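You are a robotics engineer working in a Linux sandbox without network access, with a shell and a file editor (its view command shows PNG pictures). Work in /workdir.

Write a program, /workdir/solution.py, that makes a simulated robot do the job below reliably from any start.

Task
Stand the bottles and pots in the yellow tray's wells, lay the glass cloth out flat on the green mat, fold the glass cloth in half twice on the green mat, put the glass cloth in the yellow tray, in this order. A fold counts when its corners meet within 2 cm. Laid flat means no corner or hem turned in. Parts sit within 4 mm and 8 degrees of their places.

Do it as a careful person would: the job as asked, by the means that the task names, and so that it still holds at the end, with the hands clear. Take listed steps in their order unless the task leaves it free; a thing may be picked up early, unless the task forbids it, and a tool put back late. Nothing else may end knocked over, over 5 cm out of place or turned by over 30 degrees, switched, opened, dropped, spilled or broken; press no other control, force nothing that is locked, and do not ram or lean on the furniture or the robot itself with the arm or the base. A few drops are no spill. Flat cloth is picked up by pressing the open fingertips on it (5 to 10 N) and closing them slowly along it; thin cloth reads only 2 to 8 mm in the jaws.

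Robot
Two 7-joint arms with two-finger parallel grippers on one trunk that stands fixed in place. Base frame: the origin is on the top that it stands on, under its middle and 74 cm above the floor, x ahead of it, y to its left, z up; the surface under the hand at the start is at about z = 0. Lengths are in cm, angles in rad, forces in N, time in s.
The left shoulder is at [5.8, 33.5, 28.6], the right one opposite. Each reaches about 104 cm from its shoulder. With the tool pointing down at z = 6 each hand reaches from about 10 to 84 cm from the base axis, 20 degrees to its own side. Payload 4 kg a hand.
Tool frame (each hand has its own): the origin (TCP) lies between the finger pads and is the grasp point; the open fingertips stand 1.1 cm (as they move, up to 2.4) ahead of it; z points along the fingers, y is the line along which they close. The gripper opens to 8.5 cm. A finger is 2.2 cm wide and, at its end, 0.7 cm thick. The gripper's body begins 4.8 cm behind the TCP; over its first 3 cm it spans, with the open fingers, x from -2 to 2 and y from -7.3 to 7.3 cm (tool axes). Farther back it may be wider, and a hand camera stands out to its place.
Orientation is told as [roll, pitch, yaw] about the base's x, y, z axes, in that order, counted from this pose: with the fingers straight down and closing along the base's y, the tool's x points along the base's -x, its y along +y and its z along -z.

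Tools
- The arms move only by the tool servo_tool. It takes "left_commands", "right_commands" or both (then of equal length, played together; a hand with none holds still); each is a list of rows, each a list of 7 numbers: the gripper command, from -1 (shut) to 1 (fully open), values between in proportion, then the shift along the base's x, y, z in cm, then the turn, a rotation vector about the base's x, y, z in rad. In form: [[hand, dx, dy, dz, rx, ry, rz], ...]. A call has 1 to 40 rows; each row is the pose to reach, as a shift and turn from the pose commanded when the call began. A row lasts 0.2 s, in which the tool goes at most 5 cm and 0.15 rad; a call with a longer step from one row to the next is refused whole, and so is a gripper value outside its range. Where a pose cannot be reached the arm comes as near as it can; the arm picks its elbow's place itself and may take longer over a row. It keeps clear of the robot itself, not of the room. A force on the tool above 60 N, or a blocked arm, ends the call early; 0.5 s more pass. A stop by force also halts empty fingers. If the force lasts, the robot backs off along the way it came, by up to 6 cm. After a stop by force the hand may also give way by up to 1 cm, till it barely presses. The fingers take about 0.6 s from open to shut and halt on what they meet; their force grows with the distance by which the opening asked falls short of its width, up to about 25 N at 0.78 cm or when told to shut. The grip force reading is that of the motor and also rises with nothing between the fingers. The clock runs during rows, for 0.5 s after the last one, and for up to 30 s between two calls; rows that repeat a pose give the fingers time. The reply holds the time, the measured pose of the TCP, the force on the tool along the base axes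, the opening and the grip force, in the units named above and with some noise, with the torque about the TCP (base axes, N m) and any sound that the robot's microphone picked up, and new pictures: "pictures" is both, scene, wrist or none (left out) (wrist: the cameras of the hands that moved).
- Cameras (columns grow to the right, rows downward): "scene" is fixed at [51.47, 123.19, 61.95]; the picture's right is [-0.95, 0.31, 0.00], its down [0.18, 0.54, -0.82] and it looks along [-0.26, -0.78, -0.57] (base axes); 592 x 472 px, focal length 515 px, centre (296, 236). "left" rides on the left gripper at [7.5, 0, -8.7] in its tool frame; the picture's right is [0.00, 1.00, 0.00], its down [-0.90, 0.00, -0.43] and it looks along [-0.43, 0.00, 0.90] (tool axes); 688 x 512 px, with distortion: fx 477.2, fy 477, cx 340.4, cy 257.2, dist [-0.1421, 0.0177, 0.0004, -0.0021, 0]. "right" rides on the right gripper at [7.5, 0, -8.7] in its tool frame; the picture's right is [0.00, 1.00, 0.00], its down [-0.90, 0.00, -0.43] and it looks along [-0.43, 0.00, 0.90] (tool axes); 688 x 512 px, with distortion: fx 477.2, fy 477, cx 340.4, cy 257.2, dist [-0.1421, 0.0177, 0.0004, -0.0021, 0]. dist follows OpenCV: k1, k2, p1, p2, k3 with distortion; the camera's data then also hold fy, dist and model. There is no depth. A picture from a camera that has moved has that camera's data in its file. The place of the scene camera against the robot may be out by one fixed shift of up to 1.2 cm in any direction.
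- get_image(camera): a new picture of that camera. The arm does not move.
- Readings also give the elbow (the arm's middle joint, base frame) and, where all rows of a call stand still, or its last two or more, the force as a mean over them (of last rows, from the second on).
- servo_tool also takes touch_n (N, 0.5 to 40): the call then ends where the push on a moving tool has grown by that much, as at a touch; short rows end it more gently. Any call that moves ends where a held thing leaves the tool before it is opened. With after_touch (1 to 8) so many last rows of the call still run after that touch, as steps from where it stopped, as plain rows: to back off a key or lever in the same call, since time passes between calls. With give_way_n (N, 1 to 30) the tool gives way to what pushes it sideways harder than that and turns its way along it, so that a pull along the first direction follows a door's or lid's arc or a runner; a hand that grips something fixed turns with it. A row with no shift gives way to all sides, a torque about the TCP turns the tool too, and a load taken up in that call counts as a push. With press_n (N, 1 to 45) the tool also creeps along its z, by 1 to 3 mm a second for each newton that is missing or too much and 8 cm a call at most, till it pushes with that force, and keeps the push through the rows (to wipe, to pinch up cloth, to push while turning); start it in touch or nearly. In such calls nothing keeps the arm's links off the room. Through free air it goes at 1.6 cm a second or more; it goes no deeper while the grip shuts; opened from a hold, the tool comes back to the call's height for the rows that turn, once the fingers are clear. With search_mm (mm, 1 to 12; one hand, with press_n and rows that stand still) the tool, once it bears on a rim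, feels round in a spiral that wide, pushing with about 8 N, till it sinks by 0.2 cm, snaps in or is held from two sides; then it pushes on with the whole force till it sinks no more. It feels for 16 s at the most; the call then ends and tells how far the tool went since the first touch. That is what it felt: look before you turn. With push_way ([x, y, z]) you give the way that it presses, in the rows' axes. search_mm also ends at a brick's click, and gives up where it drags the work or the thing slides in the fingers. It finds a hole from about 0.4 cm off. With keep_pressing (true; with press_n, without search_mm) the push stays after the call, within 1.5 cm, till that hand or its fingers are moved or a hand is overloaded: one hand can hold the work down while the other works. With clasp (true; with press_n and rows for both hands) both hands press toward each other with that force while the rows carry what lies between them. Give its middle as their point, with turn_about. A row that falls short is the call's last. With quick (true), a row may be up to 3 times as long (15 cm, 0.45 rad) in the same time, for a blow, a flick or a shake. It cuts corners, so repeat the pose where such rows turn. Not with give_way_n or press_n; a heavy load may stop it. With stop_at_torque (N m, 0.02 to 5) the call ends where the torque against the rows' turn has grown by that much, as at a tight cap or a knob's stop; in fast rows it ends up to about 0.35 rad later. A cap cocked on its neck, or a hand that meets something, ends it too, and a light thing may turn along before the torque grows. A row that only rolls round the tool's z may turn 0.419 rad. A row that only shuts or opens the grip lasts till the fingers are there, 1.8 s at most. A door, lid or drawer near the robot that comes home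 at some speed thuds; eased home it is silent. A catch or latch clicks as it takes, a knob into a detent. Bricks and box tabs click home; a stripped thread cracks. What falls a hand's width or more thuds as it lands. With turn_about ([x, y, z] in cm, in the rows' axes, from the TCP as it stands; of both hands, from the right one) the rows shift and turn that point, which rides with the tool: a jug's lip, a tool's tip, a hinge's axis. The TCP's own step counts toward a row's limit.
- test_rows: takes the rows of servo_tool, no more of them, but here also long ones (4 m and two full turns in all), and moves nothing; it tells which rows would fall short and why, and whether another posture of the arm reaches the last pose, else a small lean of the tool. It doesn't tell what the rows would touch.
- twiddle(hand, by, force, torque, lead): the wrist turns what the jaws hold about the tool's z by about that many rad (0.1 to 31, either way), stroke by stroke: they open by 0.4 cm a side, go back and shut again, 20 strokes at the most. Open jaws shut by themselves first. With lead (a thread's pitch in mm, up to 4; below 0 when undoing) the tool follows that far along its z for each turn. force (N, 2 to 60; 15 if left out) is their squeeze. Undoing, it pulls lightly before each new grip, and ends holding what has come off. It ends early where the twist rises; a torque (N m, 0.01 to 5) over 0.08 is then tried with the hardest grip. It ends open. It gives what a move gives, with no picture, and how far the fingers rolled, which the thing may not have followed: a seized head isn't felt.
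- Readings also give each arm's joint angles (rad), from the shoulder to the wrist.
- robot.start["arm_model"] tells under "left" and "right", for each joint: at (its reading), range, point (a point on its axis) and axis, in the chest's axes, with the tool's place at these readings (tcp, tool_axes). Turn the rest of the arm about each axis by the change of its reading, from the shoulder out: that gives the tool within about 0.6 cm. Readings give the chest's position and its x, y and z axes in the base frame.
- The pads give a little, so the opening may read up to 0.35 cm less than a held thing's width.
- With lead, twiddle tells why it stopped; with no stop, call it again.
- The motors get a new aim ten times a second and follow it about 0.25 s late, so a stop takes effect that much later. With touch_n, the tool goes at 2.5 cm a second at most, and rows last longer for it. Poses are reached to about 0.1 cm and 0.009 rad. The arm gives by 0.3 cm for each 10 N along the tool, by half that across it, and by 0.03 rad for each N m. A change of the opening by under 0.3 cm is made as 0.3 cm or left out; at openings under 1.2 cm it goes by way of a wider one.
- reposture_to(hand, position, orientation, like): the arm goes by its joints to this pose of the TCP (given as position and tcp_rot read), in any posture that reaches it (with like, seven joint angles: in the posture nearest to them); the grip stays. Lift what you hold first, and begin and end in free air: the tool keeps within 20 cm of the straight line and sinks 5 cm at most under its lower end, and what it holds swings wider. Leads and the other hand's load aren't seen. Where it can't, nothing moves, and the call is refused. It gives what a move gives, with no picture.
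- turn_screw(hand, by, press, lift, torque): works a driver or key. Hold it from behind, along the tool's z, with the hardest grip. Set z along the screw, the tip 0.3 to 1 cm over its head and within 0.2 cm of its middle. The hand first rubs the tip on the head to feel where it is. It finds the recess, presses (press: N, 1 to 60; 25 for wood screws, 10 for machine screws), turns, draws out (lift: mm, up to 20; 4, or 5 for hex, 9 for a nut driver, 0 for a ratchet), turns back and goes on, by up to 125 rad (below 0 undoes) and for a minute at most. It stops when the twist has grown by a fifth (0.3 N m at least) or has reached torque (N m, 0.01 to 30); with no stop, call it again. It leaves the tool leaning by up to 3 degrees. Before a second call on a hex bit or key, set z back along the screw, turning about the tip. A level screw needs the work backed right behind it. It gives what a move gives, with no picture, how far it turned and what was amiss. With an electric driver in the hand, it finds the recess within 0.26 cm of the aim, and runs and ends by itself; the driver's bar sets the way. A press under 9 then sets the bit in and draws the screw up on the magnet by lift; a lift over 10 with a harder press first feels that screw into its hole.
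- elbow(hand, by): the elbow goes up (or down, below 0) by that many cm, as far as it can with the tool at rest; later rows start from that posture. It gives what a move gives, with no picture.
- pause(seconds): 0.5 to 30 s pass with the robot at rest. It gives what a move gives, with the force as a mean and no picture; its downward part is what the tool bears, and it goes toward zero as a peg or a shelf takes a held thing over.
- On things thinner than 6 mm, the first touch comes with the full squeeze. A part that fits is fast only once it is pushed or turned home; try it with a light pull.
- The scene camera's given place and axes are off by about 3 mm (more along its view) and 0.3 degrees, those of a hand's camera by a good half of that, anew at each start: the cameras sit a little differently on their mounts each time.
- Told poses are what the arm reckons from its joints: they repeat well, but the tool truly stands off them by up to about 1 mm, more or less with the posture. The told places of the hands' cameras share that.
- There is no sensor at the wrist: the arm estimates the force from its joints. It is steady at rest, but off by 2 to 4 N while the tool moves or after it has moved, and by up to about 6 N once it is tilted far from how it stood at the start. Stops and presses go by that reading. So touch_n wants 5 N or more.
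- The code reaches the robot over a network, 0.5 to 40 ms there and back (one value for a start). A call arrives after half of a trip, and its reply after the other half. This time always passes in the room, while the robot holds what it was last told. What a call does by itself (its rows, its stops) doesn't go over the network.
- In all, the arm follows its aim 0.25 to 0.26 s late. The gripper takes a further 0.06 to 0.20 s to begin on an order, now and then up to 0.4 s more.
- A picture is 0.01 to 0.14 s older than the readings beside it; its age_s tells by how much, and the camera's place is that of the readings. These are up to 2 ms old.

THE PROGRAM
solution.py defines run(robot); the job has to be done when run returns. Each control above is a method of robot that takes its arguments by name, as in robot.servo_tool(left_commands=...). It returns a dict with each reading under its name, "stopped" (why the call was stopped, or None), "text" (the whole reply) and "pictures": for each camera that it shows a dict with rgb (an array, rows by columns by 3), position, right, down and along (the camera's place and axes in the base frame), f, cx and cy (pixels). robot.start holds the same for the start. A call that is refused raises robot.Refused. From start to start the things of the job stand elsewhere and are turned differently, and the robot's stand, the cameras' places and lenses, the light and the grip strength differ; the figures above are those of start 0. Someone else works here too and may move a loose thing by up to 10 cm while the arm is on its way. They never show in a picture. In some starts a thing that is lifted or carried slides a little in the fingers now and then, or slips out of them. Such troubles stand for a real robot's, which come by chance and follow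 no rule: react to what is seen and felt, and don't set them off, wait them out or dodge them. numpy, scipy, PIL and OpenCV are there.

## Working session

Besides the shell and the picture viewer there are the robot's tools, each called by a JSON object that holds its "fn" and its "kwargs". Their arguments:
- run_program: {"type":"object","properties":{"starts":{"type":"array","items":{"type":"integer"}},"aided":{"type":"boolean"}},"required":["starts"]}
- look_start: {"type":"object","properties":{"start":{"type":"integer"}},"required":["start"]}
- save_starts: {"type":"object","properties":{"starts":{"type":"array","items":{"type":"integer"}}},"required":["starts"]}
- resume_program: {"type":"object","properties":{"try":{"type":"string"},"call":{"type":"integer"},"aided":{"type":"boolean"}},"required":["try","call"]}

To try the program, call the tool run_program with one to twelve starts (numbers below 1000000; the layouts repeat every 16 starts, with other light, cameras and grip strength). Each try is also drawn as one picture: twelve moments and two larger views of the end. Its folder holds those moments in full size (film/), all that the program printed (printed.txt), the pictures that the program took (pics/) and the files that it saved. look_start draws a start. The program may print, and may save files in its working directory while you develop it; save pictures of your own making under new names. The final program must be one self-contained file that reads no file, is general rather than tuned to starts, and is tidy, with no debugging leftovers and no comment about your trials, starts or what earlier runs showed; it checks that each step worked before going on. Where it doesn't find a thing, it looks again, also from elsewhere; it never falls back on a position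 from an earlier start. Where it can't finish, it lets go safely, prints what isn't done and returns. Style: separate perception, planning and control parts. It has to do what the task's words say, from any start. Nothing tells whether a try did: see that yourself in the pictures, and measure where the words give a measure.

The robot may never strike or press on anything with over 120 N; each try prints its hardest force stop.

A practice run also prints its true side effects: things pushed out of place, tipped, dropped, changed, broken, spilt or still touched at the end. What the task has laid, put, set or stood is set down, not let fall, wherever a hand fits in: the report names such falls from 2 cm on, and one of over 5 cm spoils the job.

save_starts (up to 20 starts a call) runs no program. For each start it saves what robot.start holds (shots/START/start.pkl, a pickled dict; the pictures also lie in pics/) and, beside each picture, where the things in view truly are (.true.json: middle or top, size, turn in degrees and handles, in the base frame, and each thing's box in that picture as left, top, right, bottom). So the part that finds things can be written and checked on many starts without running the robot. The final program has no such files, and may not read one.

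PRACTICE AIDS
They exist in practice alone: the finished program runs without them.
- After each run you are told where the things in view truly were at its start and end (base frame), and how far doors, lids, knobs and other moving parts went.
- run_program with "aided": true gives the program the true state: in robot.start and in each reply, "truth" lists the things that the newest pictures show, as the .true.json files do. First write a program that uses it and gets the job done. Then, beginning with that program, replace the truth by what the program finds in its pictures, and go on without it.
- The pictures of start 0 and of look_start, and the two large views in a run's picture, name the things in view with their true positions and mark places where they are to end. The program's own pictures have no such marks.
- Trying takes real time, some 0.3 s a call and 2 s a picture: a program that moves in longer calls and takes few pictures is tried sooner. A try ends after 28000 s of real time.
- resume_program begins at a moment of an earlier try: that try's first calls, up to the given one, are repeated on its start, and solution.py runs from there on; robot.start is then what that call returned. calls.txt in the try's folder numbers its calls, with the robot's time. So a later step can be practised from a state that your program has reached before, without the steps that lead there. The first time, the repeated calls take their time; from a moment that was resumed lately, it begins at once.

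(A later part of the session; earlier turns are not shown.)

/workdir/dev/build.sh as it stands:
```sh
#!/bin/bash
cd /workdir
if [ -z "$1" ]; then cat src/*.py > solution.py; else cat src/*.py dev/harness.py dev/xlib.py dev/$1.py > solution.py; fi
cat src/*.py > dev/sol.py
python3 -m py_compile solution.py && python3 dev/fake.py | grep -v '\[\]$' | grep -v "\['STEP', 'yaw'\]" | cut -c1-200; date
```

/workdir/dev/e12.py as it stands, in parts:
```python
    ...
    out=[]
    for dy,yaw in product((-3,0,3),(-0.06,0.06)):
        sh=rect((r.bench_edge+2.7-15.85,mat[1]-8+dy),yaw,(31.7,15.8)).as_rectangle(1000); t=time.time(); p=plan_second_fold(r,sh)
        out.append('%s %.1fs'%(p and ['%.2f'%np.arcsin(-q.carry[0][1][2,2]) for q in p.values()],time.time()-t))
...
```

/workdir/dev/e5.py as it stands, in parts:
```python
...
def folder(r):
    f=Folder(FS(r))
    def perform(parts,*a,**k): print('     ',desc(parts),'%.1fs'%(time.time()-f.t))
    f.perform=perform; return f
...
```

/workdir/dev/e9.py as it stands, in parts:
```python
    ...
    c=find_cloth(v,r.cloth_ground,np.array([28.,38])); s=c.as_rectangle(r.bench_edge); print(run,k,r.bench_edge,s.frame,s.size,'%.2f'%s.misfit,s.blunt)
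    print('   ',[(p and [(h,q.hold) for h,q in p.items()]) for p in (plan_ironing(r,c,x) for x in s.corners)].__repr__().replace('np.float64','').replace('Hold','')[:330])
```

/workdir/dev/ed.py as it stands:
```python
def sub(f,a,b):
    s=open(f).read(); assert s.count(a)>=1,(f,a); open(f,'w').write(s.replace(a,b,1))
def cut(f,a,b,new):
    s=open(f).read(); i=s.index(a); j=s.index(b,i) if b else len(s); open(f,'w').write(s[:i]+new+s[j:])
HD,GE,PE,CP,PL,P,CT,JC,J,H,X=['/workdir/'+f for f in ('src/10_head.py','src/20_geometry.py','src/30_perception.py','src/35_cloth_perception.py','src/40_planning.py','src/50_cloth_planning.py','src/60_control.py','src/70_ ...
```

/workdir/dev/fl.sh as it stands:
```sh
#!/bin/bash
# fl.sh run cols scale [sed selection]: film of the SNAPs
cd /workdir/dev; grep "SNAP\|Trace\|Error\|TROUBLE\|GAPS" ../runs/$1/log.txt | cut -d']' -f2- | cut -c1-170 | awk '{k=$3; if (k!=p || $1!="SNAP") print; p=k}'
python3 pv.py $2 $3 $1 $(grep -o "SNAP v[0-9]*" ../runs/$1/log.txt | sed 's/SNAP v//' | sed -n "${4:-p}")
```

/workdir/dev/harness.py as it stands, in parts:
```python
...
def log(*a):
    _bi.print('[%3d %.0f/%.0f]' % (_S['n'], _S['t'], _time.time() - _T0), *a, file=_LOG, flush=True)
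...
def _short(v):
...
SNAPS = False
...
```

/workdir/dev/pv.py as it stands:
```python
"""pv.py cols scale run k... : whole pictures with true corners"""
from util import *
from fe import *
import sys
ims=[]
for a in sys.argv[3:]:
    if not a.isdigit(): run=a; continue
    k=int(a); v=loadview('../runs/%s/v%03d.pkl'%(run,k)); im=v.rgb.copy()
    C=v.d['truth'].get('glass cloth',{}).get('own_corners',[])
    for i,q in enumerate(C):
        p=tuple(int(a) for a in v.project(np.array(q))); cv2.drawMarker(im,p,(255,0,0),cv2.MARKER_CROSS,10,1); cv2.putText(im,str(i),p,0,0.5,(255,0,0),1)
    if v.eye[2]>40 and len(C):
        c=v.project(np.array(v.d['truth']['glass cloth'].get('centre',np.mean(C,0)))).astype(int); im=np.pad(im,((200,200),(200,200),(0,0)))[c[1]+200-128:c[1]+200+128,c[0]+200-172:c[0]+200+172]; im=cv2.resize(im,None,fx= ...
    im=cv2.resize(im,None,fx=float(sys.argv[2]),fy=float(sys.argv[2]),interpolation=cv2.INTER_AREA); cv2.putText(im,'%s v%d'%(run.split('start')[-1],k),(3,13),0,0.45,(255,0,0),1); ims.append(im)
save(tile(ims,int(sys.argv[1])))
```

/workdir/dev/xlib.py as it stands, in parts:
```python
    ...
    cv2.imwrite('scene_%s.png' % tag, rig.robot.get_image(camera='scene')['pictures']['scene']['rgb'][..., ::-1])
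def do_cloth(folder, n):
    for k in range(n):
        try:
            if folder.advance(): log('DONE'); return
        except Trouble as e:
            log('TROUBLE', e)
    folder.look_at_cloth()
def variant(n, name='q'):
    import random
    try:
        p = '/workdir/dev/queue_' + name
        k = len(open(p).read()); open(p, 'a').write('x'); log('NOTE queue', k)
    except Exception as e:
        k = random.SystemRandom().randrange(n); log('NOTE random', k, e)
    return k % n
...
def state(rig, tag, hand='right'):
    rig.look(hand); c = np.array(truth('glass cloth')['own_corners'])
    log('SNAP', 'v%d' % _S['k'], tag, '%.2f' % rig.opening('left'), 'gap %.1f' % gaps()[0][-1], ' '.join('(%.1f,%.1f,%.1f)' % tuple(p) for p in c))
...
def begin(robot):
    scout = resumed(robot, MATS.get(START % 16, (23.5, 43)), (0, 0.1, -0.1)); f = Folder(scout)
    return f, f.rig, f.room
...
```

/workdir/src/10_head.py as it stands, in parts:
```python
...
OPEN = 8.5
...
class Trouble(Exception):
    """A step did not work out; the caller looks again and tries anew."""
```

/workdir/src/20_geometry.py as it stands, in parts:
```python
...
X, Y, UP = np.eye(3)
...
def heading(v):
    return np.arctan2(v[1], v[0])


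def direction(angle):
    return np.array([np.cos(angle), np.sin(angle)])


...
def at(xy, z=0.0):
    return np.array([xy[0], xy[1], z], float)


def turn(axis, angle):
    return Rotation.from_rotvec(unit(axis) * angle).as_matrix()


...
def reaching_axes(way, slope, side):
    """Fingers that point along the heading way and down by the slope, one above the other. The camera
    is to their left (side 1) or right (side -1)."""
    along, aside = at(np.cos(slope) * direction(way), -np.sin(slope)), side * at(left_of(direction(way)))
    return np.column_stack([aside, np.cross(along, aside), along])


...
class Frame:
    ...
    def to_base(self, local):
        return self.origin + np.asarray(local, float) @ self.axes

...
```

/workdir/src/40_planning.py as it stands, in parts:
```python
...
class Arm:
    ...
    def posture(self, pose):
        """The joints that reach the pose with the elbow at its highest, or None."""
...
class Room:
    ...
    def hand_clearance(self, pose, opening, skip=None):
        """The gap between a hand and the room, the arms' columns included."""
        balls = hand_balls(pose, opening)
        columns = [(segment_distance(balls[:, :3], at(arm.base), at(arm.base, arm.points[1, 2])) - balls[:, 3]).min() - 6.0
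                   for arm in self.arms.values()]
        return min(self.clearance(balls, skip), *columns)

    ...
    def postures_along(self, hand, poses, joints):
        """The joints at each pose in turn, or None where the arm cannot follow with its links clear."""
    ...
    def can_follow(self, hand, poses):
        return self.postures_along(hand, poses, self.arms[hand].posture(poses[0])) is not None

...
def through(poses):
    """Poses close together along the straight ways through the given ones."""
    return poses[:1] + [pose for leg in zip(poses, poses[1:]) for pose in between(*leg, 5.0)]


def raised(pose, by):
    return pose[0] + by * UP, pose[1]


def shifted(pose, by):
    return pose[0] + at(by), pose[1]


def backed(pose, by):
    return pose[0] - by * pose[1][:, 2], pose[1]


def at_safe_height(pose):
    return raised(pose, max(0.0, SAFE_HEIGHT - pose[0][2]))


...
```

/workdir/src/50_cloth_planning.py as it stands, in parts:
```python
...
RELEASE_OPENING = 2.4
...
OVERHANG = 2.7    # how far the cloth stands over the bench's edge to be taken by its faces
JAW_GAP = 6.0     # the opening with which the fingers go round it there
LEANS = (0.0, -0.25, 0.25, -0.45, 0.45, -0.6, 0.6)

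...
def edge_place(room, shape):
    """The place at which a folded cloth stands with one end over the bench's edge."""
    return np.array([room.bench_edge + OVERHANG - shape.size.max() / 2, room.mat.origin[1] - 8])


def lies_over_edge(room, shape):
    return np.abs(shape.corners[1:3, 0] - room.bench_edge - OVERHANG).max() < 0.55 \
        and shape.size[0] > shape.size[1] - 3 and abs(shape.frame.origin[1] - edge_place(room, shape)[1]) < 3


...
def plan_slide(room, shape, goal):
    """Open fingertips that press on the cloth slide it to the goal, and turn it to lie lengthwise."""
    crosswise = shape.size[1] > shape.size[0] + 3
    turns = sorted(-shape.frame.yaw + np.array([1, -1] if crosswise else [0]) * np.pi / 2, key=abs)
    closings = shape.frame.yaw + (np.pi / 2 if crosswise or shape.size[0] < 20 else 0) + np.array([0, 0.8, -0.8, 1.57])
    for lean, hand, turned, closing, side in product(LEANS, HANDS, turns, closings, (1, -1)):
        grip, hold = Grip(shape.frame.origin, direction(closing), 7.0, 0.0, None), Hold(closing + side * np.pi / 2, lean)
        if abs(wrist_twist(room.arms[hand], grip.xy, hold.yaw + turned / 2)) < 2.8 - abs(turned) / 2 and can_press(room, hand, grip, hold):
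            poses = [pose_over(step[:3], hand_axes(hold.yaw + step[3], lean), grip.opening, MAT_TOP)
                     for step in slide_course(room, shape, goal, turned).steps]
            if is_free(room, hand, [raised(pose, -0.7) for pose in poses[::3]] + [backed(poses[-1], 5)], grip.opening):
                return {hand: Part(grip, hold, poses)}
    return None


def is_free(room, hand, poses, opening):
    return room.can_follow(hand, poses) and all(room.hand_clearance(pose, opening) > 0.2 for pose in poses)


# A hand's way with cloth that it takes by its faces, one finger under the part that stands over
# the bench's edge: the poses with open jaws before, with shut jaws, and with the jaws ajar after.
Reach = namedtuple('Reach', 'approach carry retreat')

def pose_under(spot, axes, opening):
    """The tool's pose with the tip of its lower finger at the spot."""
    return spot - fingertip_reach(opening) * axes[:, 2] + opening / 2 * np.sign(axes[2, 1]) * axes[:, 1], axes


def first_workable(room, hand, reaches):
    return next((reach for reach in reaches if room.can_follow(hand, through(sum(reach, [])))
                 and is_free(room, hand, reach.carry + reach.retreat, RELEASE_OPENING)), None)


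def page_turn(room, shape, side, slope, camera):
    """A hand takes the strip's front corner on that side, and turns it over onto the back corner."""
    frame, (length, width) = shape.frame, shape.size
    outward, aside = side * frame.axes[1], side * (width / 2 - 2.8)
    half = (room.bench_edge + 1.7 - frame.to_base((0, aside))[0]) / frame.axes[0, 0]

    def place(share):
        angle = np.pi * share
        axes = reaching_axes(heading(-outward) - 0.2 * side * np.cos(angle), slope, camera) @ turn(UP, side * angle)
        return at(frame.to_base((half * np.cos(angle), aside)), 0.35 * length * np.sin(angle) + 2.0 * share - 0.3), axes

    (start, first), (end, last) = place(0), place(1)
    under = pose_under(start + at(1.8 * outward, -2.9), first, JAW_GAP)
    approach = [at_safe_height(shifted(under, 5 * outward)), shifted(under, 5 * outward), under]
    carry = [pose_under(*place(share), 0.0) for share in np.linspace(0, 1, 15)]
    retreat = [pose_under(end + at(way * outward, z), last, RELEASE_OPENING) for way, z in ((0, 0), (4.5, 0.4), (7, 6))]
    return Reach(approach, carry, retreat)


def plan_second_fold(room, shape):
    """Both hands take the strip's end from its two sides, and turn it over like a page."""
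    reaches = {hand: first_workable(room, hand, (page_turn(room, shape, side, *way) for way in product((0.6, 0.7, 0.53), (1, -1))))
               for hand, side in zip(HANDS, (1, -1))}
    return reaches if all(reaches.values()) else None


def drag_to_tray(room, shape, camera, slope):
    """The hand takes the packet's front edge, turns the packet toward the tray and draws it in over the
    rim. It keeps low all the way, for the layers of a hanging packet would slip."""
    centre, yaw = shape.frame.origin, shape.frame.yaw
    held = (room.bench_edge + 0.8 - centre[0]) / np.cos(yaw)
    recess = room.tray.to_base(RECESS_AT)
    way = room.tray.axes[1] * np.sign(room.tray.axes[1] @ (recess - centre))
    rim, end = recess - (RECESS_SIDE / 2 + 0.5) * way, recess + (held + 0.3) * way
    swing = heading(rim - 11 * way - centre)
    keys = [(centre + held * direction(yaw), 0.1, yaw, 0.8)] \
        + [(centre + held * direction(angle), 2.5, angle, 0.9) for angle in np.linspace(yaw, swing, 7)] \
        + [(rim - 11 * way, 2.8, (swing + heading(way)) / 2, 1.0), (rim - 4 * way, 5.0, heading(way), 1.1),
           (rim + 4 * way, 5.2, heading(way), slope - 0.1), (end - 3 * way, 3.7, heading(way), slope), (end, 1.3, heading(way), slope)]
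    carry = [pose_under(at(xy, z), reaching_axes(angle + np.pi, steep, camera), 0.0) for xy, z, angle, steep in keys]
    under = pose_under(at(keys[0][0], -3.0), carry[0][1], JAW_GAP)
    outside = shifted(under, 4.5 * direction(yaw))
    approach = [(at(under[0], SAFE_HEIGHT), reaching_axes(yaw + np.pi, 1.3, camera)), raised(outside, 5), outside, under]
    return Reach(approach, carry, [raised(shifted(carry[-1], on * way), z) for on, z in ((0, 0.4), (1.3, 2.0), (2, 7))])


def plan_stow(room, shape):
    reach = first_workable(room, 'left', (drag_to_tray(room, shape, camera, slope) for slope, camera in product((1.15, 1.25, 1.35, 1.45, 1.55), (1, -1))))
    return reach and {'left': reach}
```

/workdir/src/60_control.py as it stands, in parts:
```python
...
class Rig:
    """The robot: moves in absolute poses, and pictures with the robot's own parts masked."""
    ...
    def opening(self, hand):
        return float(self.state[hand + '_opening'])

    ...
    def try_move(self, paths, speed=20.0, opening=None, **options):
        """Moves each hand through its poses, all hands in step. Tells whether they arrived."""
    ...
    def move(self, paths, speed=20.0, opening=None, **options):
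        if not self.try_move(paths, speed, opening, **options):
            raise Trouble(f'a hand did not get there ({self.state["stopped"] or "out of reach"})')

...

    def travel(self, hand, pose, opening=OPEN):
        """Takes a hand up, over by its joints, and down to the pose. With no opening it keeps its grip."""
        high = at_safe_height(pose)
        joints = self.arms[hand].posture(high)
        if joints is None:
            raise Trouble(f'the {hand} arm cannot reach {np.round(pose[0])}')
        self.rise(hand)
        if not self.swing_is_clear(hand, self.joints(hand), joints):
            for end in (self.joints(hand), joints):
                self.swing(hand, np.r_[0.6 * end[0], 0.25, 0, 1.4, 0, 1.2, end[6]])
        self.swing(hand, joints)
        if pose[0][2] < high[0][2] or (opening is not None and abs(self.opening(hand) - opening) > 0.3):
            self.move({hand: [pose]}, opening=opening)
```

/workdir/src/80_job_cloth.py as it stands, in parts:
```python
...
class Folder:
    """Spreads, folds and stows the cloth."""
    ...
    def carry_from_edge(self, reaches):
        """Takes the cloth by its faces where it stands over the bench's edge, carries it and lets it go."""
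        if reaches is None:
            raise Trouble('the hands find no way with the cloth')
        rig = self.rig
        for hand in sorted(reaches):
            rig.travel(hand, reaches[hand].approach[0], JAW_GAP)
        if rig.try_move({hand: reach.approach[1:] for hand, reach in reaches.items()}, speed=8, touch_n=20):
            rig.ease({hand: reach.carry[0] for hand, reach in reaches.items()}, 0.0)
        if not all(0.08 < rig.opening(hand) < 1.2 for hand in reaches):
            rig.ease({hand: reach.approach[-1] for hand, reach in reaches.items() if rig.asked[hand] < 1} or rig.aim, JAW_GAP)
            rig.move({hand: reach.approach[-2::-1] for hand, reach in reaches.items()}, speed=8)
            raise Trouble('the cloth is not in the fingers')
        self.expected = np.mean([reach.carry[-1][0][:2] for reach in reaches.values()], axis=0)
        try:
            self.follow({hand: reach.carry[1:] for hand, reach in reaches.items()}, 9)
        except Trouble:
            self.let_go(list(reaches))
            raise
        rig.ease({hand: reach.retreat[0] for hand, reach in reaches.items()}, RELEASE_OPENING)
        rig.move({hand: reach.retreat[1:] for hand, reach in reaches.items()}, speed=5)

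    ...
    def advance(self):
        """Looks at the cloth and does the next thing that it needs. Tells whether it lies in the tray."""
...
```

```bash
cd /workdir/dev; cat > p2.py <<'EOF'
from ed import *
sub(P,'''# the bench's edge: the poses with open jaws before, with shut jaws, and with the jaws ajar after.
Reach = namedtuple('Reach', 'approach carry retreat')''','''# the bench's edge: the poses with open jaws before, with shut jaws, and with the jaws ajar after,
# and the posture from which the arm can go through them all.
Reach = namedtuple('Reach', 'approach carry retreat posture', defaults=[None])''')
cut(P,'''    return next((reach for reach in reaches''','''def page_turn''','''    for reach in reaches:
        backward = through(reach.approach + reach.carry + reach.retreat)[::-1]
        postures = room.postures_along(hand, backward, room.arms[hand].posture(backward[0]))
        if postures and all(room.hand_clearance(pose, RELEASE_OPENING) > 0 for pose in reach.carry + reach.retreat):
            return reach._replace(posture=postures[-1])
    return None


''')
cut(P,'''def is_free''','''# A hand's way with cloth that it takes''','')
sub(P,'''            if is_free(room, hand, [raised(pose, -0.7) for pose in poses[::3]] + [backed(poses[-1], 5)], grip.opening):''','''            tested = [raised(pose, -0.7) for pose in poses[::3]] + [backed(poses[-1], 5)]
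            if room.can_follow(hand, tested) and all(room.hand_clearance(pose, grip.opening) > 0.2 for pose in tested):''')
sub(P,"heading(-outward) - 0.2 * side * np.cos(angle)","heading(-outward) - side * (0.05 + 0.15 * np.cos(angle))")
sub(P,"product((0.6, 0.7, 0.53), (1, -1))","product((0.6, 0.7, 0.8), (-1, 1))")
sub(CT,'''    def travel(self, hand, pose, opening=OPEN):''','''    def travel(self, hand, pose, opening=OPEN, joints=None):''')
sub(CT,'''        joints = self.arms[hand].posture(high)
        if joints is None:
            raise Trouble(f'the {hand} arm cannot''','''        joints = self.arms[hand].posture(high) if joints is None else joints
        if joints is None:
            raise Trouble(f'the {hand} arm cannot''')
sub(J,"rig.travel(hand, reaches[hand].approach[0], JAW_GAP)","rig.travel(hand, reaches[hand].approach[0], JAW_GAP, reaches[hand].posture)")
open(H,'a').write('''
_slide = Folder.slide
def _spy_slide(self, parts):
    if parts: log('SLIDE', {h: (_short(p.grip.xy), _short(p.hold), _short(p.poses[-1][0])) for h, p in parts.items()})
    _slide(self, parts)
Folder.slide = _spy_slide
_ease = Rig.ease
def _spy_ease(self, goals, opening):
    def pics(tag):
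        for h in goals: state(self, tag + '-' + h[0], h)
    if SNAPS: pics('before%.0f' % opening)
    r = _ease(self, goals, opening); log('EASE', opening, [self.opening(h) for h in goals])
    if SNAPS: pics('after%.0f' % opening)
    return r
Rig.ease = _spy_ease
''')
EOF
python3 p2.py; cat > x16.py <<'EOF'
def run(robot):
    global SNAPS
    try:
        f, rig, room = begin(robot); f.folds = 1; f.expected = np.array([room.bench_edge - 12.5, 38.]); SNAPS = True
        do_cloth(f, 8)
    except Exception: log(_tb.format_exc())
EOF
./build.sh x16; python3 e12.py | grep -v slide; for r in 039_start1 039_start7 039_start8 039_start9; do grep -c . ../runs/$r/calls.txt; done
```

```text
unused: ['aimed', 'both', 'cs', 'drag', 'filmed', 'scene', 'side_camera', 'slerp', 'swivel', 'tb', 'tips_at', 'variant', 'watcher']
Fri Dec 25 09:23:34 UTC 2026
(23.5, 43)
  f2 ["['0.60', '0.60'] 0.1s", "['0.60', '0.60'] 0.1s", "['0.60', '0.60'] 0.1s", "['0.60', '0.60'] 0.1s", 'None 0.3s', "['0.60', '0.60'] 0.1s"]
  stow ["['1.15'] 0.1s", "['1.15'] 0.1s", "['1.15'] 0.1s", "['1.15'] 0.1s", "['1.15'] 0.1s", "['1.15'] 0.1s", "['1.15'] 0.1s", "['1.15'] 0.1s"]
(23.5, 38)
  f2 ["['0.60', '0.70'] 0.1s", "['0.60', '0.70'] 0.1s", "['0.60', '0.60'] 0.2s", "['0.60', '0.60'] 0.1s", "['0.60', '0.60'] 0.1s", "['0.60', '0.60'] 0.1s"]
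  stow ["['1.15'] 0.1s", "['1.15'] 0.1s", "['1.15'] 0.1s", "['1.15'] 0.1s", "['1.15'] 0.1s", "['1.15'] 0.1s", "['1.15'] 0.1s", "['1.15'] 0.1s"]
(23.5, 33)
  f2 ['None 0.1s', 'None 0.1s', "['0.60', '0.80'] 0.1s", 'None 0.3s', "['0.60', '0.70'] 0.1s", "['0.60', '0.70'] 0.1s"]
  stow ["['1.15'] 0.1s", "['1.15'] 0.1s", "['1.15'] 0.1s", "['1.15'] 0.1s", "['1.15'] 0.1s", "['1.15'] 0.1s", "['1.15'] 0.1s", "['1.15'] 0.1s"]
(18.5, 38)
  f2 ["['0.60', '0.80'] 0.2s", 'None 0.2s', "['0.60', '0.70'] 0.2s", "['0.60', '0.70'] 0.1s", "['0.60', '0.60'] 0.1s", "['0.60', '0.60'] 0.1s"]
  stow ["['1.15'] 0.1s", "['1.15'] 0.1s", "['1.15'] 0.1s", "['1.15'] 0.1s", "['1.15'] 0.1s", "['1.15'] 0.1s", "['1.15'] 0.1s", "['1.15'] 0.1s"]
456
464
444
427
```

```bash
cd /workdir/dev; cat > p3.py <<'EOF'
from ed import *
sub(P,"room.mat.origin[1] - 8])","0.6 * room.arms['left'].base[1] + 0.4 * room.mat.origin[1] - 2])")
sub(P,"edge_place(room, shape)[1]) < 3","edge_place(room, shape)[1]) < 2")
sub(P,"(1.15, 1.25, 1.35, 1.45, 1.55)","(1.2, 1.3, 1.4, 1.5)")
sub(J,"rig.move({hand: reach.retreat[1:]","rig.try_move({hand: reach.retreat[1:]")
sub('e12.py',"product((-3,0,3),(-0.06,0.06))","product((-2,0,2),(-0.06,0.06))")
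sub('e12.py',"2.7-15.85,mat[1]-8+dy","2.7-15.85,0.4*mat[1]+17.8+dy")
EOF
python3 p3.py; ./build.sh x16; python3 e12.py | grep f2
```

```text
unused: ['aimed', 'both', 'cs', 'drag', 'filmed', 'scene', 'side_camera', 'slerp', 'swivel', 'tb', 'tips_at', 'variant', 'watcher']
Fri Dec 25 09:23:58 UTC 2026
  f2 ["['0.60', '0.60'] 0.1s", "['0.60', '0.60'] 0.2s", "['0.60', '0.60'] 0.2s", "['0.60', '0.60'] 0.1s", 'None 0.3s', "['0.60', '0.60'] 0.1s"]
  f2 ["['0.60', '0.60'] 0.1s", "['0.60', '0.60'] 0.1s", "['0.60', '0.60'] 0.1s", "['0.60', '0.60'] 0.2s", "['0.60', '0.60'] 0.1s", "['0.60', '0.60'] 0.1s"]
  f2 ["['0.60', '0.60'] 0.1s", "['0.60', '0.60'] 0.1s", "['0.60', '0.60'] 0.1s", "['0.60', '0.60'] 0.1s", "['0.70', '0.60'] 0.2s", "['0.60', '0.60'] 0.1s"]
  f2 ["['0.60', '0.70'] 0.2s", "['0.60', '0.70'] 0.2s", "['0.60', '0.60'] 0.1s", "['0.60', '0.60'] 0.1s", "['0.60', '0.60'] 0.1s", "['0.60', '0.60'] 0.2s"]
```

{"fn": "resume_program", "kwargs": {"try": "039_start2", "call": 251, "aided": true}}

```text
start 2: the program ran to its end; ended at 810 s after 138 calls; force stops 0; side effects: none; picture: runs/047_start2/film.png
truly, at the start (base frame, cm): resin bottle middle [13.8, 9.3, 4.1], turned -88.0 degrees; hardener bottle middle [3.1, 69.5, 3.3], turned -111.0 degrees; pigment pot middle [7.8, 8.1, 2.1], turned -157.0 degrees; gel coat pot middle [1.6, 77.3, 2.4], turned -120.0 degrees; glass cloth middle [27.0, 3.9, 1.7], its own corners [[19.3, 1.9, 2.7], [23.3, 13.7, 0.3], [24.7, 9.7, 1.8], [35.5, -8.6, 0.1]], 29% lying open; green mat top [23.5, 43.0, 0.3], turned -90.0 degrees; yellow tray top [32.1, 77.5, 0.4], turned -90.0 degrees; shackle pack middle [28.5, -15.0, 0.8], turned 5.0 degrees; brown mailer right inner wall middle [32.0, -26.6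, 0.2], turned to 0.0 degrees (shut 90.0, open 0.0); yellow tray middle [28.5, 77.5, 1.2], turned 90.0 degrees; brown mailer right wall top middle [32.0, -30.0, 0.2], turned to 0.0 degrees (shut 90.0, open 0.0)
truly, at the end (base frame, cm): resin bottle middle [17.5, 69.5, 4.5], turned 13.0 degrees; hardener bottle middle [17.6, 74.4, 3.7], turned -127.0 degrees; pigment pot middle [17.7, 78.9, 2.5], turned 21.0 degrees; gel coat pot middle [17.9, 84.7, 2.8], turned -137.0 degrees; glass cloth middle [31.9, 11.1, 0.9], its own corners [[33.8, 10.4, 3.3], [26.1, 11.7, 3.0], [25.1, 12.9, 1.5], [29.7, 16.3, 0.9]], 23% lying open; green mat top [23.5, 43.0, 0.3], turned -90.0 degrees; yellow tray top [32.0, 76.9, 0.4], turned -92.0 degrees; brown mailer front wall middle [40.5, -46.0, 0.2], turned to 0.0 degrees (shut 90.0, open 0.0); brown mailer middle [32.0, -46.0, 0.2], turned 90.0 degrees; brown mailer right front ear middle [40.4, -34.6, 0.2], turned to -0.0 degrees (shut 90.0, open 0.0); brown mailer left front ear middle [40.4, -57.4, 0.2], turned to -0.0 degrees (shut 90.0, open 0.0); brown mailer right outer wall middle [32.0, -33.5, 0.2], turned to -0.0 degrees (shut 90.0, open 0.0); brown mailer back wall middle [23.4, -46.0, 0.2], turned to -0.0 degrees (shut 90.0, open 0.0); brown mailer left outer wall middle [32.0, -58.5, 0.2], turned to -0.0 degrees (shut 90.0, open 0.0); brown mailer right wall top middle [32.0, -30.0, 0.2], turned to 0.0 degrees (shut 90.0, open 0.0); brown mailer right back ear middle [23.6, -34.6, 0.2], turned to 0.0 degrees (shut 90.0, open 0.0)
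truly, parts that move: brown mailer right inner wall turns from 90 (shut) to 0 (open) degrees: 0 at the start, 0 to 0 on the way, 0 at the end; brown mailer right wall top turns from 90 (shut) to 0 (open) degrees: 0 at the start, 0 to 0 on the way, 0 at the end; brown mailer front wall turns from 90 (shut) to 0 (open) degrees: 0 at the start, 0 to 0 on the way, 0 at the end; brown mailer right front ear turns from 90 (shut) to 0 (open) degrees: -0 at the start, -0 to -0 on the way, -0 at the end; brown mailer left front ear turns from 90 (shut) to 0 (open) degrees: -0 at the start, -0 to -0 on the way, -0 at the end; brown mailer right outer wall turns from 90 (shut) to 0 (open) degrees: -0 at the start, -0 to -0 on the way, -0 at the end; brown mailer back wall turns from 90 (shut) to 0 (open) degrees: -0 at the start, -0 to -0 on the way, -0 at the end; brown mailer left outer wall turns from 90 (shut) to 0 (open) degrees: -0 at the start, -0 to -0 on the way, -0 at the end
```

```bash
cd /workdir/dev; grep -v "SNAP\|look_closely\|PICKUP" ../runs/047_start2/log.txt | sed 's/np.float64//g' | cut -c1-215 | head -30; ./fl.sh 047_start2 6 0.36 1,12p | head -13
```

```text
[  0 516/0] BEGUN
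[  2 517/3] look_at_cloth () -> cloth ('v1', 504, 4, '(F([35.21 39.04] -0.009), [15.83 31.85], 0.29, [0.13 0.36 0.33 0.31])', (0.5, [[42.7, 55.2, 0.8], [42.3, 24.1, 1.5], [42.6, 23.5, 0.4], [42.8, 54.8, 0.4]]))
[  2 517/3] folds_seen () -> 1 gaps [ 0.57  1.29 30.72 31.11 31.3  31.7 ] z [0.8 1.5 0.4 0.4]
[  2 517/3] SLIDE {'left': ('[35.21 39.04]', '(3.13, 0.00)', '[34.27 35.    1.86]')}
[  9 533/43]   . servo_tool stopped in row 3 (left hand): the held thing left the tool; the commanded pose is now the measu stopped in row 3 (left hand): the held thing left the tool; the commanded pose is now the m
[ 15 540/54] look_at_cloth () -> cloth ('v4', 451, 2, '(F([34.47 34.95] 0.052), [31.7 15.8], 0.30, [0.43 0.03 0.18 0.22])', (0.51, [[50.5, 28.5, -0.9], [19.8, 27.2, 1.5], [19.2, 26.7, 0.4], [49.9, 28.5, -1.4]]))
[ 15 540/54] folds_seen () -> 1 gaps [ 0.78  1.35 30.27 30.81 30.82 31.38] z [-0.9  1.5  0.4 -1.4]
[ 27 576/95] EASE 0.0 [0.21, 0.21]
[ 34 587/146] EASE 2.4 [2.43, 2.43]
[ 46 608/176] look_at_cloth () -> cloth ('v13', 274, 3, '(F([26.62 33.64] 0.061), [16.89 16.38], 1.05, [1.17 0.32 0.43 0.11])', (0.28, [[18.6, 26.4, 0.9], [22.1, 25.4, 0.9], [21.6, 25.4, 0.4], [18.4, 26.8, 1.2]]))
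[ 46 608/176] folds_seen () -> 2 gaps [0.54 0.71 3.2  3.58 3.64 3.97] z [0.9 0.9 0.4 1.2]
[ 46 608/176] SLIDE {'left': ('[26.62 33.64]', '(3.20, -0.25)', '[42.14 35.    2.09]')}
[ 58 628/221] look_at_cloth () -> cloth ('v16', 224, 1, '(F([41.22 35.  ] -0.015), [15.8  16.42], 0.91, [1.1  0.32 0.17 0.13])', (0.28, [[33.1, 28.3, 0.8], [36.7, 27.1, 0.8], [36.2, 27.1, 0.4], [33.2, 28.7, 1.1]]))
[ 58 628/221] folds_seen () -> 2 gaps [0.51 0.64 3.35 3.47 3.79 3.86] z [0.8 0.8 0.4 1.1]
[ 58 628/221] SLIDE {'left': ('[41.22 35.  ]', '(3.13, 0.00)', '[41.99 35.    1.86]')}
[ 70 645/250] look_at_cloth () -> cloth ('v19', 215, 1, '(F([41.88 34.94] -0.005), [15.8  16.49], 0.94, [1.04 0.24 0.15 0.16])', (0.27, [[33.8, 28.2, 0.7], [37.4, 27.0, 0.7], [37.0, 27.0, 0.4], [33.9, 28.6, 1.1]]))
[ 70 645/250] folds_seen () -> 2 gaps [0.5  0.57 3.43 3.56 3.79 3.87] z [0.7 0.7 0.4 1.1]
[ 72 650/258] find_tray () -> F([29.06 77.23] -0.001) 
[ 77 672/288] EASE 0.0 [0.76]
[ 82 686/369] EASE 2.4 [2.39]
[ 88 693/388] look_at_cloth () -> cloth ('v25', 241, 3, '(F([32.46 79.73] 0.001), [16.27 14.9 ], 0.93, [0.21 1.04 0.05 0.25])', (0.26, [[39.4, 72.2, 0.5], [40.7, 75.8, 0.5], [40.3, 75.2, 0.5], [39.2, 72.7, 0.9]]))
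[ 88 693/388] folds_seen () -> None gaps [0.67 0.72 2.76 3.13 3.47 3.83] z [0.5 0.5 0.5 0.9]
[ 88 693/394] PERFORM {'left': ('[26.57 74.7 ]', '(2.35, 0.00)', '[30.5  4.   3.1]', '[0. 0.]')}
[ 94 713/424] PINCH [0.0]
[ 99 718/448] TROUBLE the cloth is not in the fingers
[103 725/456] look_at_cloth () -> cloth ('v30', 253, 3, '(F([31.45 78.69] -0.042), [16.19 15.8 ], 0.87, [0.55 0.95 0.27 0.27])', (0.26, [[38.1, 70.5, 0.6], [39.4, 74.0, 0.5], [39.1, 73.4, 0.5], [37.7, 70.8, 1.0]]))
[103 725/456] folds_seen () -> None gaps [0.64 0.67 2.99 3.07 3.66 3.73] z [0.6 0.5 0.5 1. ]
[103 725/460] PERFORM {'left': ('[37.37 84.1 ]', '(-0.82, 0.25)', '[30.5  4.   3.1]', '[0. 0.]')}
[110 743/480]   . servo_tool stopped in row 3 (left hand): the force on the tool changed by as much as was asked; the comman  [38.25, 83.87, 4.2] [38.02, -45.03, 29.98]
[111 747/500] PINCH [0.21]
 SNAP v3 risen-l 7.05 [34.31 35.    4.76] (0.51, [[50.5, 28.5, -0.9], [19.8, 27.2, 1.5], [19.2, 26.7, 0.4], [49.9, 28.5, -1.4]])
 SNAP v5 before0-l 6.04 gap 31.4 (50.5,28.5,-0.9) (19.8,27.2,1.5) (19.2,26.7,0.4) (49.9,28.5,-1.4)
 SNAP v6 before0-r 6.04 gap 31.4 (50.5,28.5,-0.9) (19.8,27.2,1.5) (19.2,26.7,0.4) (49.9,28.5,-1.4)
 SNAP v7 after0-l 0.21 gap 29.3 (50.6,29.1,1.2) (22.2,25.8,1.5) (21.5,25.4,0.4) (50.3,29.2,1.1)
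 SNAP v8 after0-r 0.21 gap 29.3 (50.6,29.1,1.2) (22.2,25.8,1.5) (21.5,25.4,0.4) (50.3,29.2,1.1)
 SNAP v9 before2-l 0.21 gap 4.0 (19.5,27.2,3.0) (22.1,25.5,1.1) (21.6,25.4,0.4) (19.2,27.4,2.9)
 SNAP v10 before2-r 0.21 gap 4.0 (19.5,27.2,3.0) (22.1,25.5,1.1) (21.6,25.4,0.4) (19.2,27.4,2.9)
 SNAP v11 after2-l 2.43 gap 4.6 (18.8,27.0,3.2) (22.0,25.5,1.0) (21.6,25.4,0.4) (18.6,27.5,3.2)
 SNAP v12 after2-r 2.43 gap 4.6 (18.8,27.0,3.1) (22.0,25.5,1.0) (21.6,25.4,0.4) (18.6,27.5,3.2)
 SNAP v15 risen-l 7.05 [43.38 34.98  6.93] (0.28, [[33.1, 28.3, 0.8], [36.7, 27.1, 0.8], [36.2, 27.1, 0.4], [33.2, 28.7, 1.1]])
 SNAP v21 before0-l 6.04 gap 3.9 (33.8,28.2,0.7) (37.4,27.0,0.7) (37.0,27.0,0.4) (33.9,28.6,1.1)
 SNAP v22 after0-l 0.76 gap 3.9 (36.4,28.6,0.6) (40.1,27.3,0.4) (39.6,27.4,0.4) (36.8,28.8,1.0)
 SNAP v23 before2-l 0.68 gap 3.8 (39.3,72.3,0.5) (40.5,75.9,0.5) (40.2,75.2,0.5) (39.1,72.7,1.0)
```

View /tmp/m.png

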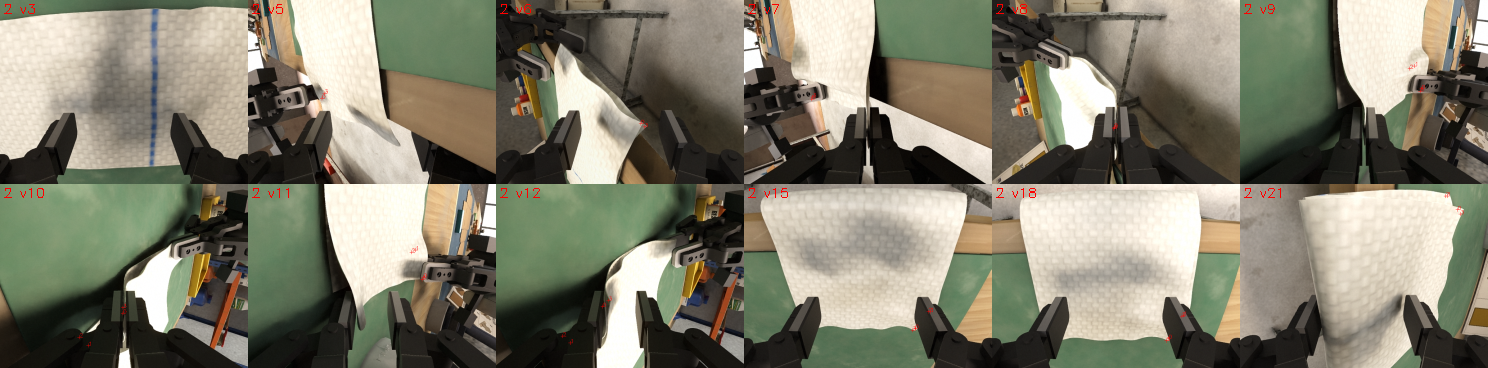

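```bash
cd /workdir/dev; cat > p4.py <<'EOF'
from ed import *
sub(P,"0.35 * length * np.sin(angle) + 2.0 * share - 0.3), axes","0.35 * length * np.sin(angle) + 0.5 + 1.2 * share), axes")
sub(P,"at(1.8 * outward, -2.9), first","at(1.3 * outward, -3.7), first")
sub(P,"shifted(under, 5 * outward), under]","shifted(under, 5 * outward), under, pose_under(start, first, JAW_GAP)]")
sub(P,"direction(yaw), 0.1, yaw, 0.8)]","direction(yaw), 0.6, yaw, 0.8)]")
sub(P,"raised(outside, 5), outside, under]","raised(outside, 5), outside, under,\n                raised(under, 3.6)]")
sub(P,"JAW_GAP = 6.0 ","JAW_GAP = 7.0 ")
sub(X,"def do_cloth(folder, n):\n    for k in range(n):\n        try:\n            if folder.advance(): log('DONE'); return","def do_cloth(folder, n, strict=False):\n    if strict: folder.spread = lambda cloth: 1 / 0\n    for k in range(n):\n        try:\n            if folder.advance(): log('DONE'); return")
sub('x16.py',"do_cloth(f, 8)","do_cloth(f, 8, True)")
sub('x16.py',"except Exception: log(_tb.format_exc())","except ZeroDivisionError: log('TROUBLE would spread')\n    except Exception: log(_tb.format_exc())")
EOF
python3 p4.py; ./build.sh x16; python3 e12.py | grep -v slide | cut -c1-150
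cat > rl.sh <<'EOF'
#!/bin/bash
# rl.sh run : compact log
grep -v "look_closely\|PICKUP\|risen\|-r " /workdir/runs/$1/log.txt | sed 's/np.float64//g; s/look_at_cloth () -> cloth//; s/, (0\.[0-9]*, \[\[.*//' | cut -d']' -f2- | cut -c1-150
EOF
chmod +x rl.sh
```

```text
unused: ['aimed', 'both', 'cs', 'drag', 'filmed', 'scene', 'side_camera', 'slerp', 'swivel', 'tb', 'tips_at', 'variant', 'watcher']
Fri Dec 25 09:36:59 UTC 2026
(23.5, 43)
  f2 ["['0.60', '0.60'] 0.1s", "['0.60', '0.60'] 0.1s", "['0.60', '0.60'] 0.1s", "['0.60', '0.60'] 0.1s", 'None 0.3s', "['0.60', '0.60'] 0.1s"]
  stow ["['1.20'] 0.1s", "['1.20'] 0.1s", "['1.20'] 0.1s", "['1.20'] 0.1s", "['1.20'] 0.1s", "['1.20'] 0.1s", "['1.20'] 0.1s", "['1.20'] 0.1s"]
(23.5, 38)
  f2 ["['0.60', '0.60'] 0.1s", "['0.60', '0.60'] 0.1s", "['0.60', '0.60'] 0.1s", "['0.60', '0.60'] 0.1s", "['0.60', '0.60'] 0.1s", "['0.60', '0.60'] 0
  stow ["['1.20'] 0.1s", "['1.20'] 0.1s", "['1.20'] 0.1s", "['1.20'] 0.1s", "['1.20'] 0.1s", "['1.20'] 0.1s", "['1.20'] 0.1s", "['1.20'] 0.1s"]
(23.5, 33)
  f2 ["['0.60', '0.60'] 0.1s", "['0.60', '0.60'] 0.1s", "['0.60', '0.60'] 0.1s", "['0.60', '0.60'] 0.1s", "['0.70', '0.60'] 0.2s", "['0.60', '0.60'] 0
  stow ["['1.20'] 0.1s", "['1.20'] 0.1s", "['1.20'] 0.1s", "['1.20'] 0.1s", "['1.20'] 0.1s", "['1.20'] 0.1s", "['1.20'] 0.1s", "['1.20'] 0.1s"]
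(18.5, 38)
  f2 ["['0.60', '0.70'] 0.2s", "['0.60', '0.70'] 0.2s", "['0.60', '0.60'] 0.1s", "['0.60', '0.60'] 0.1s", "['0.60', '0.60'] 0.1s", "['0.60', '0.60'] 0
  stow ["['1.20'] 0.1s", "['1.20'] 0.1s", "['1.20'] 0.1s", "['1.20'] 0.1s", "['1.20'] 0.1s", "['1.20'] 0.1s", "['1.20'] 0.1s", "['1.20'] 0.1s"]
```

{"fn": "resume_program", "kwargs": {"try": "039_start2", "call": 251, "aided": true}}

```text
start 2: the program ran to its end; ended at 675 s after 76 calls; force stops 0; side effects: none; picture: runs/048_start2/film.png
truly, at the start (base frame, cm): resin bottle middle [13.8, 9.3, 4.1], turned -88.0 degrees; hardener bottle middle [3.1, 69.5, 3.3], turned -111.0 degrees; pigment pot middle [7.8, 8.1, 2.1], turned -157.0 degrees; gel coat pot middle [1.6, 77.3, 2.4], turned -120.0 degrees; glass cloth middle [27.0, 3.9, 1.7], its own corners [[19.3, 1.9, 2.7], [23.3, 13.7, 0.3], [24.7, 9.7, 1.8], [35.5, -8.6, 0.1]], 29% lying open; green mat top [23.5, 43.0, 0.3], turned -90.0 degrees; yellow tray top [32.1, 77.5, 0.4], turned -90.0 degrees; shackle pack middle [28.5, -15.0, 0.8], turned 5.0 degrees; brown mailer right inner wall middle [32.0, -26.6, 0.2], turned to 0.0 degrees (shut 90.0, open 0.0); yellow tray middle [28.5, 77.5, 1.2], turned 90.0 degrees; brown mailer right wall top middle [32.0, -30.0, 0.2], turned to 0.0 degrees (shut 90.0, open 0.0)
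truly, at the end (base frame, cm): resin bottle middle [18.1, 69.5, 4.5], turned 15.0 degrees; hardener bottle middle [18.1, 74.5, 3.7], turned -126.0 degrees; pigment pot middle [18.1, 79.0, 2.5], turned 22.0 degrees; gel coat pot middle [18.1, 84.8, 2.8], turned -135.0 degrees; glass cloth middle [32.6, 78.3, 0.8], its own corners [[39.3, 70.4, 1.1], [40.4, 71.3, 0.5], [40.1, 71.1, 0.5], [39.7, 70.9, 1.3]], 26% lying open; green mat top [23.5, 43.0, 0.3], turned -90.0 degrees; yellow tray top [32.5, 77.4, 0.4], turned -90.0 degrees; brown mailer front wall middle [40.5, -46.0, 0.2], turned to 0.0 degrees (shut 90.0, open 0.0); brown mailer middle [32.0, -46.0, 0.2], turned 90.0 degrees; brown mailer right front ear middle [40.4, -34.6, 0.2], turned to -0.0 degrees (shut 90.0, open 0.0); brown mailer left front ear middle [40.4, -57.4, 0.2], turned to -0.0 degrees (shut 90.0, open 0.0); brown mailer right outer wall middle [32.0, -33.5, 0.2], turned to -0.0 degrees (shut 90.0, open 0.0); brown mailer back wall middle [23.4, -46.0, 0.2], turned to -0.0 degrees (shut 90.0, open 0.0); brown mailer left outer wall middle [32.0, -58.5, 0.2], turned to -0.0 degrees (shut 90.0, open 0.0); brown mailer right wall top middle [32.0, -30.0, 0.2], turned to 0.0 degrees (shut 90.0, open 0.0); brown mailer right back ear middle [23.6, -34.6, 0.2], turned to 0.0 degrees (shut 90.0, open 0.0)
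truly, parts that move: brown mailer right inner wall turns from 90 (shut) to 0 (open) degrees: 0 at the start, 0 to 0 on the way, 0 at the end; brown mailer right wall top turns from 90 (shut) to 0 (open) degrees: 0 at the start, 0 to 0 on the way, 0 at the end; brown mailer front wall turns from 90 (shut) to 0 (open) degrees: 0 at the start, 0 to 0 on the way, 0 at the end; brown mailer right front ear turns from 90 (shut) to 0 (open) degrees: -0 at the start, -0 to -0 on the way, -0 at the end; brown mailer left front ear turns from 90 (shut) to 0 (open) degrees: -0 at the start, -0 to -0 on the way, -0 at the end; brown mailer right outer wall turns from 90 (shut) to 0 (open) degrees: -0 at the start, -0 to -0 on the way, -0 at the end; brown mailer back wall turns from 90 (shut) to 0 (open) degrees: -0 at the start, -0 to -0 on the way, -0 at the end; brown mailer left outer wall turns from 90 (shut) to 0 (open) degrees: -0 at the start, -0 to -0 on the way, -0 at the end
```

```bash
cd /workdir/dev; ./rl.sh 048_start2; ./fl.sh 048_start2 6 0.4 >/dev/null
```

```text
 BEGUN
  ('v1', 504, 4, '(F([35.21 39.04] -0.009), [15.83 31.85], 0.29, [0.13 0.36 0.33 0.31])'
 folds_seen () -> 1 gaps [ 0.57  1.29 30.72 31.11 31.3  31.7 ] z [0.8 1.5 0.4 0.4]
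 SLIDE {'left': ('[35.21 39.04]', '(3.13, 0.00)', '[34.27 35.    1.86]')}
  ('v4', 451, 2, '(F([34.51 34.9 ] 0.045), [31.7  15.82], 0.26, [0.42 0.05 0.19 0.21])'
 folds_seen () -> 1 gaps [ 0.71  1.32 30.36 30.81 30.89 31.36] z [-0.9  1.5  0.4 -1.4]
 SNAP v5 before0-l 7.05 gap 31.4 (50.4,29.0,2.3) (19.7,27.2,1.5) (19.1,26.8,0.4) (50.0,29.0,1.9)
 EASE 0.0 [0.21, 0.21]
 SNAP v7 after0-l 0.21 gap 31.3 (50.3,28.7,2.2) (19.7,27.2,1.5) (19.1,26.8,0.4) (49.9,29.0,1.9)
 SNAP v9 before2-l 0.21 gap 2.8 (19.7,27.2,3.1) (19.6,26.9,0.5) (19.3,26.8,0.4) (19.5,27.5,2.9)
 EASE 2.4 [2.43, 2.43]
 SNAP v11 after2-l 2.43 gap 3.2 (18.2,28.3,2.5) (19.5,26.7,0.4) (19.2,26.8,0.4) (18.5,28.4,2.9)
  ('v13', 255, 3, '(F([26.19 34.59] 0.028), [15.82 16.17], 0.59, [0.78 0.42 0.18 0.16])'
 folds_seen () -> 2 gaps [0.37 0.41 1.45 1.47 1.75 1.82] z [1.  0.4 0.4 1.3]
 SLIDE {'left': ('[26.19 34.59]', '(3.17, -0.25)', '[42.5  35.    2.09]')}
  ('v16', 207, 1, '(F([42.11 34.94] 0.004), [15.8  16.17], 0.52, [0.74 0.27 0.24 0.21])'
 folds_seen () -> 2 gaps [0.47 0.5  1.16 1.34 1.58 1.82] z [0.8 0.4 0.4 1.1]
 find_tray () -> F([29.05 77.23] -0.000) 
 SNAP v18 before0-l 7.05 gap 1.8 (33.9,28.2,0.8) (35.3,27.1,0.4) (34.9,27.4,0.4) (34.2,28.0,1.2)
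 EASE 0.0 [0.44]
 SNAP v19 after0-l 0.44 gap 1.9 (34.9,27.9,1.1) (36.3,26.8,0.4) (35.9,27.0,0.4) (35.5,27.8,1.3)
 SNAP v20 before2-l 0.44 gap 1.5 (39.3,70.4,1.1) (40.4,71.3,0.5) (40.1,71.1,0.5) (39.7,70.9,1.3)
 EASE 2.4 [2.43]
 SNAP v21 after2-l 2.43 gap 1.6 (39.3,70.3,1.1) (40.4,71.3,0.5) (40.1,71.1,0.5) (39.7,70.9,1.3)
  ('v22', 246, 3, '(F([32.53 78.18] -0.017), [15.84 15.62], 0.40, [0.1  0.51 0.6  0.19])'
 folds_seen () -> 2 gaps [0.36 0.67 0.92 1.14 1.22 1.54] z [1.1 0.5 0.5 1.3]
 DONE
```

View /tmp/m.png

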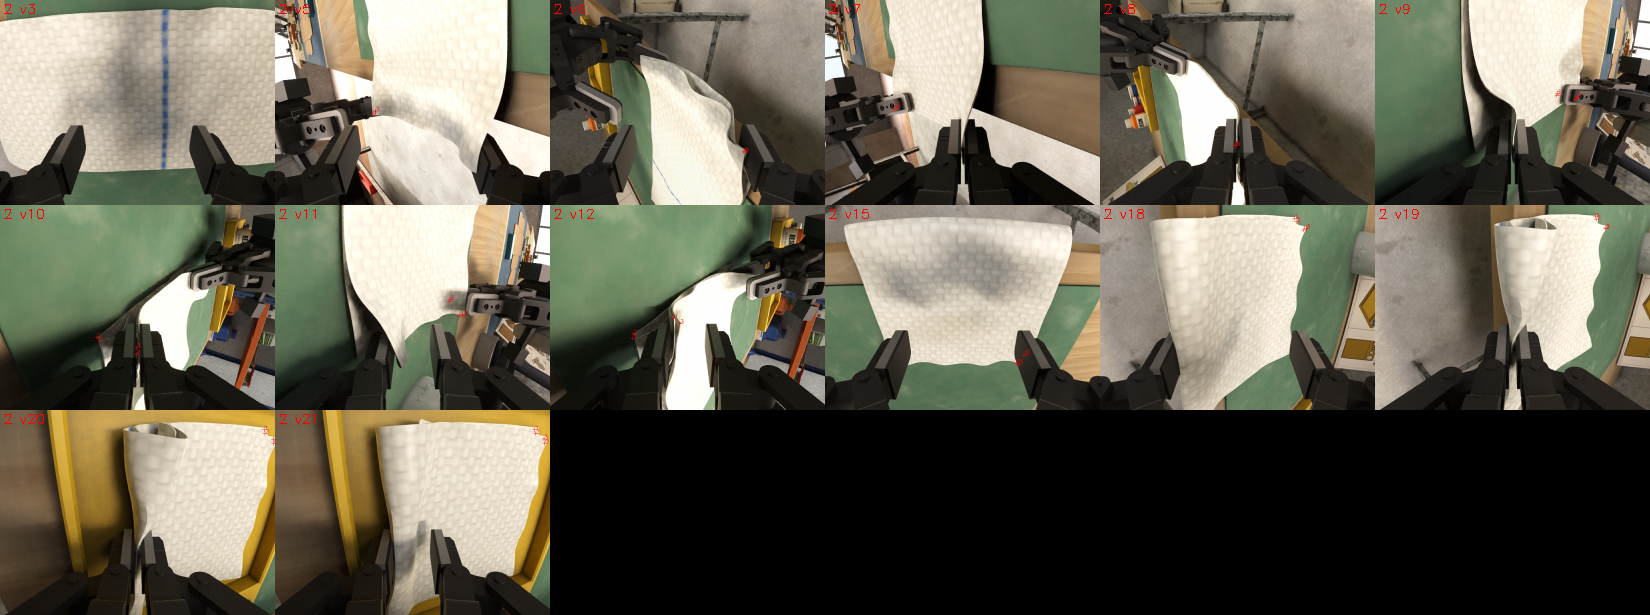

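```bash
cd /workdir/dev; cat > p5.py <<'EOF'
from ed import *
cut(P,'''    def place(share):''','''def plan_second_fold''','''    def place(share):
        angle = np.pi * share
        axes = reaching_axes(heading(-outward) - side * (0.05 + 0.15 * np.cos(angle)), slope, camera) @ turn(UP, side * angle)
        return at(frame.to_base((half * np.cos(angle) + T['short'] * share, aside + side * T['stretch'] * share ** 4)), 0.35 * length * np.sin(angle) ** (1 + T['flat'] * share) + 0.5 + (T['z'] - 0.5) * share), axes

    (start, first), (end, last) = place(0), place(1 - 1e-9)
    under = pose_under(start + at(1.3 * outward, -3.7), first, JAW_GAP)
    approach = [at_safe_height(shifted(under, 5 * outward)), shifted(under, 5 * outward), under, pose_under(start, first, JAW_GAP)]
    carry = [pose_under(*place(share), 0.0) for share in np.linspace(0, 1 - 1e-9, 15)]
    retreat = [pose_under(end + at(way * outward, z), last, AJAR) for way, z in ((0, 0.1), (1, 0.3), (4.5, 0.5), (7, 6))]
    return Reach(approach, carry, retreat)


''')
sub(P,"LEANS = (","AJAR = 1.6        # and the one with which they draw back from it\nT = dict(z=1.3, short=0.5, stretch=0.0, flat=0)\nLEANS = (")
sub(P,"room.hand_clearance(pose, RELEASE_OPENING) > 0 for pose in reach.carry","room.hand_clearance(pose, AJAR) > 0 for pose in reach.carry")
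sub(J,"reaches.items()}, RELEASE_OPENING)","reaches.items()}, AJAR)")
EOF
python3 p5.py; cat > x17.py <<'EOF'
def run(robot):
    global SNAPS, AJAR
    try:
        f, rig, room = begin(robot); f.folds = 1; f.expected = np.array([room.bench_edge - 12.5, 38.]); SNAPS = True
        v = variant(3); T.update([dict(), dict(stretch=0.35, flat=0.8), dict(stretch=0.35, z=1.1)][v]); AJAR = [1.6, 1.6, 1.25][v]; log('GAPS', T, AJAR)
        while f.folds == 1: do_cloth(f, 1, True)
        state(rig, 'end', 'left')
    except ZeroDivisionError: log('TROUBLE would spread')
    except Exception: log(_tb.format_exc())
EOF
: > queue_q; ./build.sh x17; tail -n +1 ../runs/048_start2/calls.txt | sed -n '260,268p'
```

```text
unused: ['aimed', 'both', 'cs', 'drag', 'filmed', 'scene', 'side_camera', 'slerp', 'swivel', 'tb', 'tips_at', 'watcher']
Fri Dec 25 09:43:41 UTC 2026
260 533.0 s servo_tool
261 533.0 s get_image
262 534.4 s servo_tool
263 536.3 s servo_tool
264 539.3 s reposture_to
265 540.5 s servo_tool
266 540.5 s get_image
267 544.2 s servo_tool
268 547.9 s reposture_to
```

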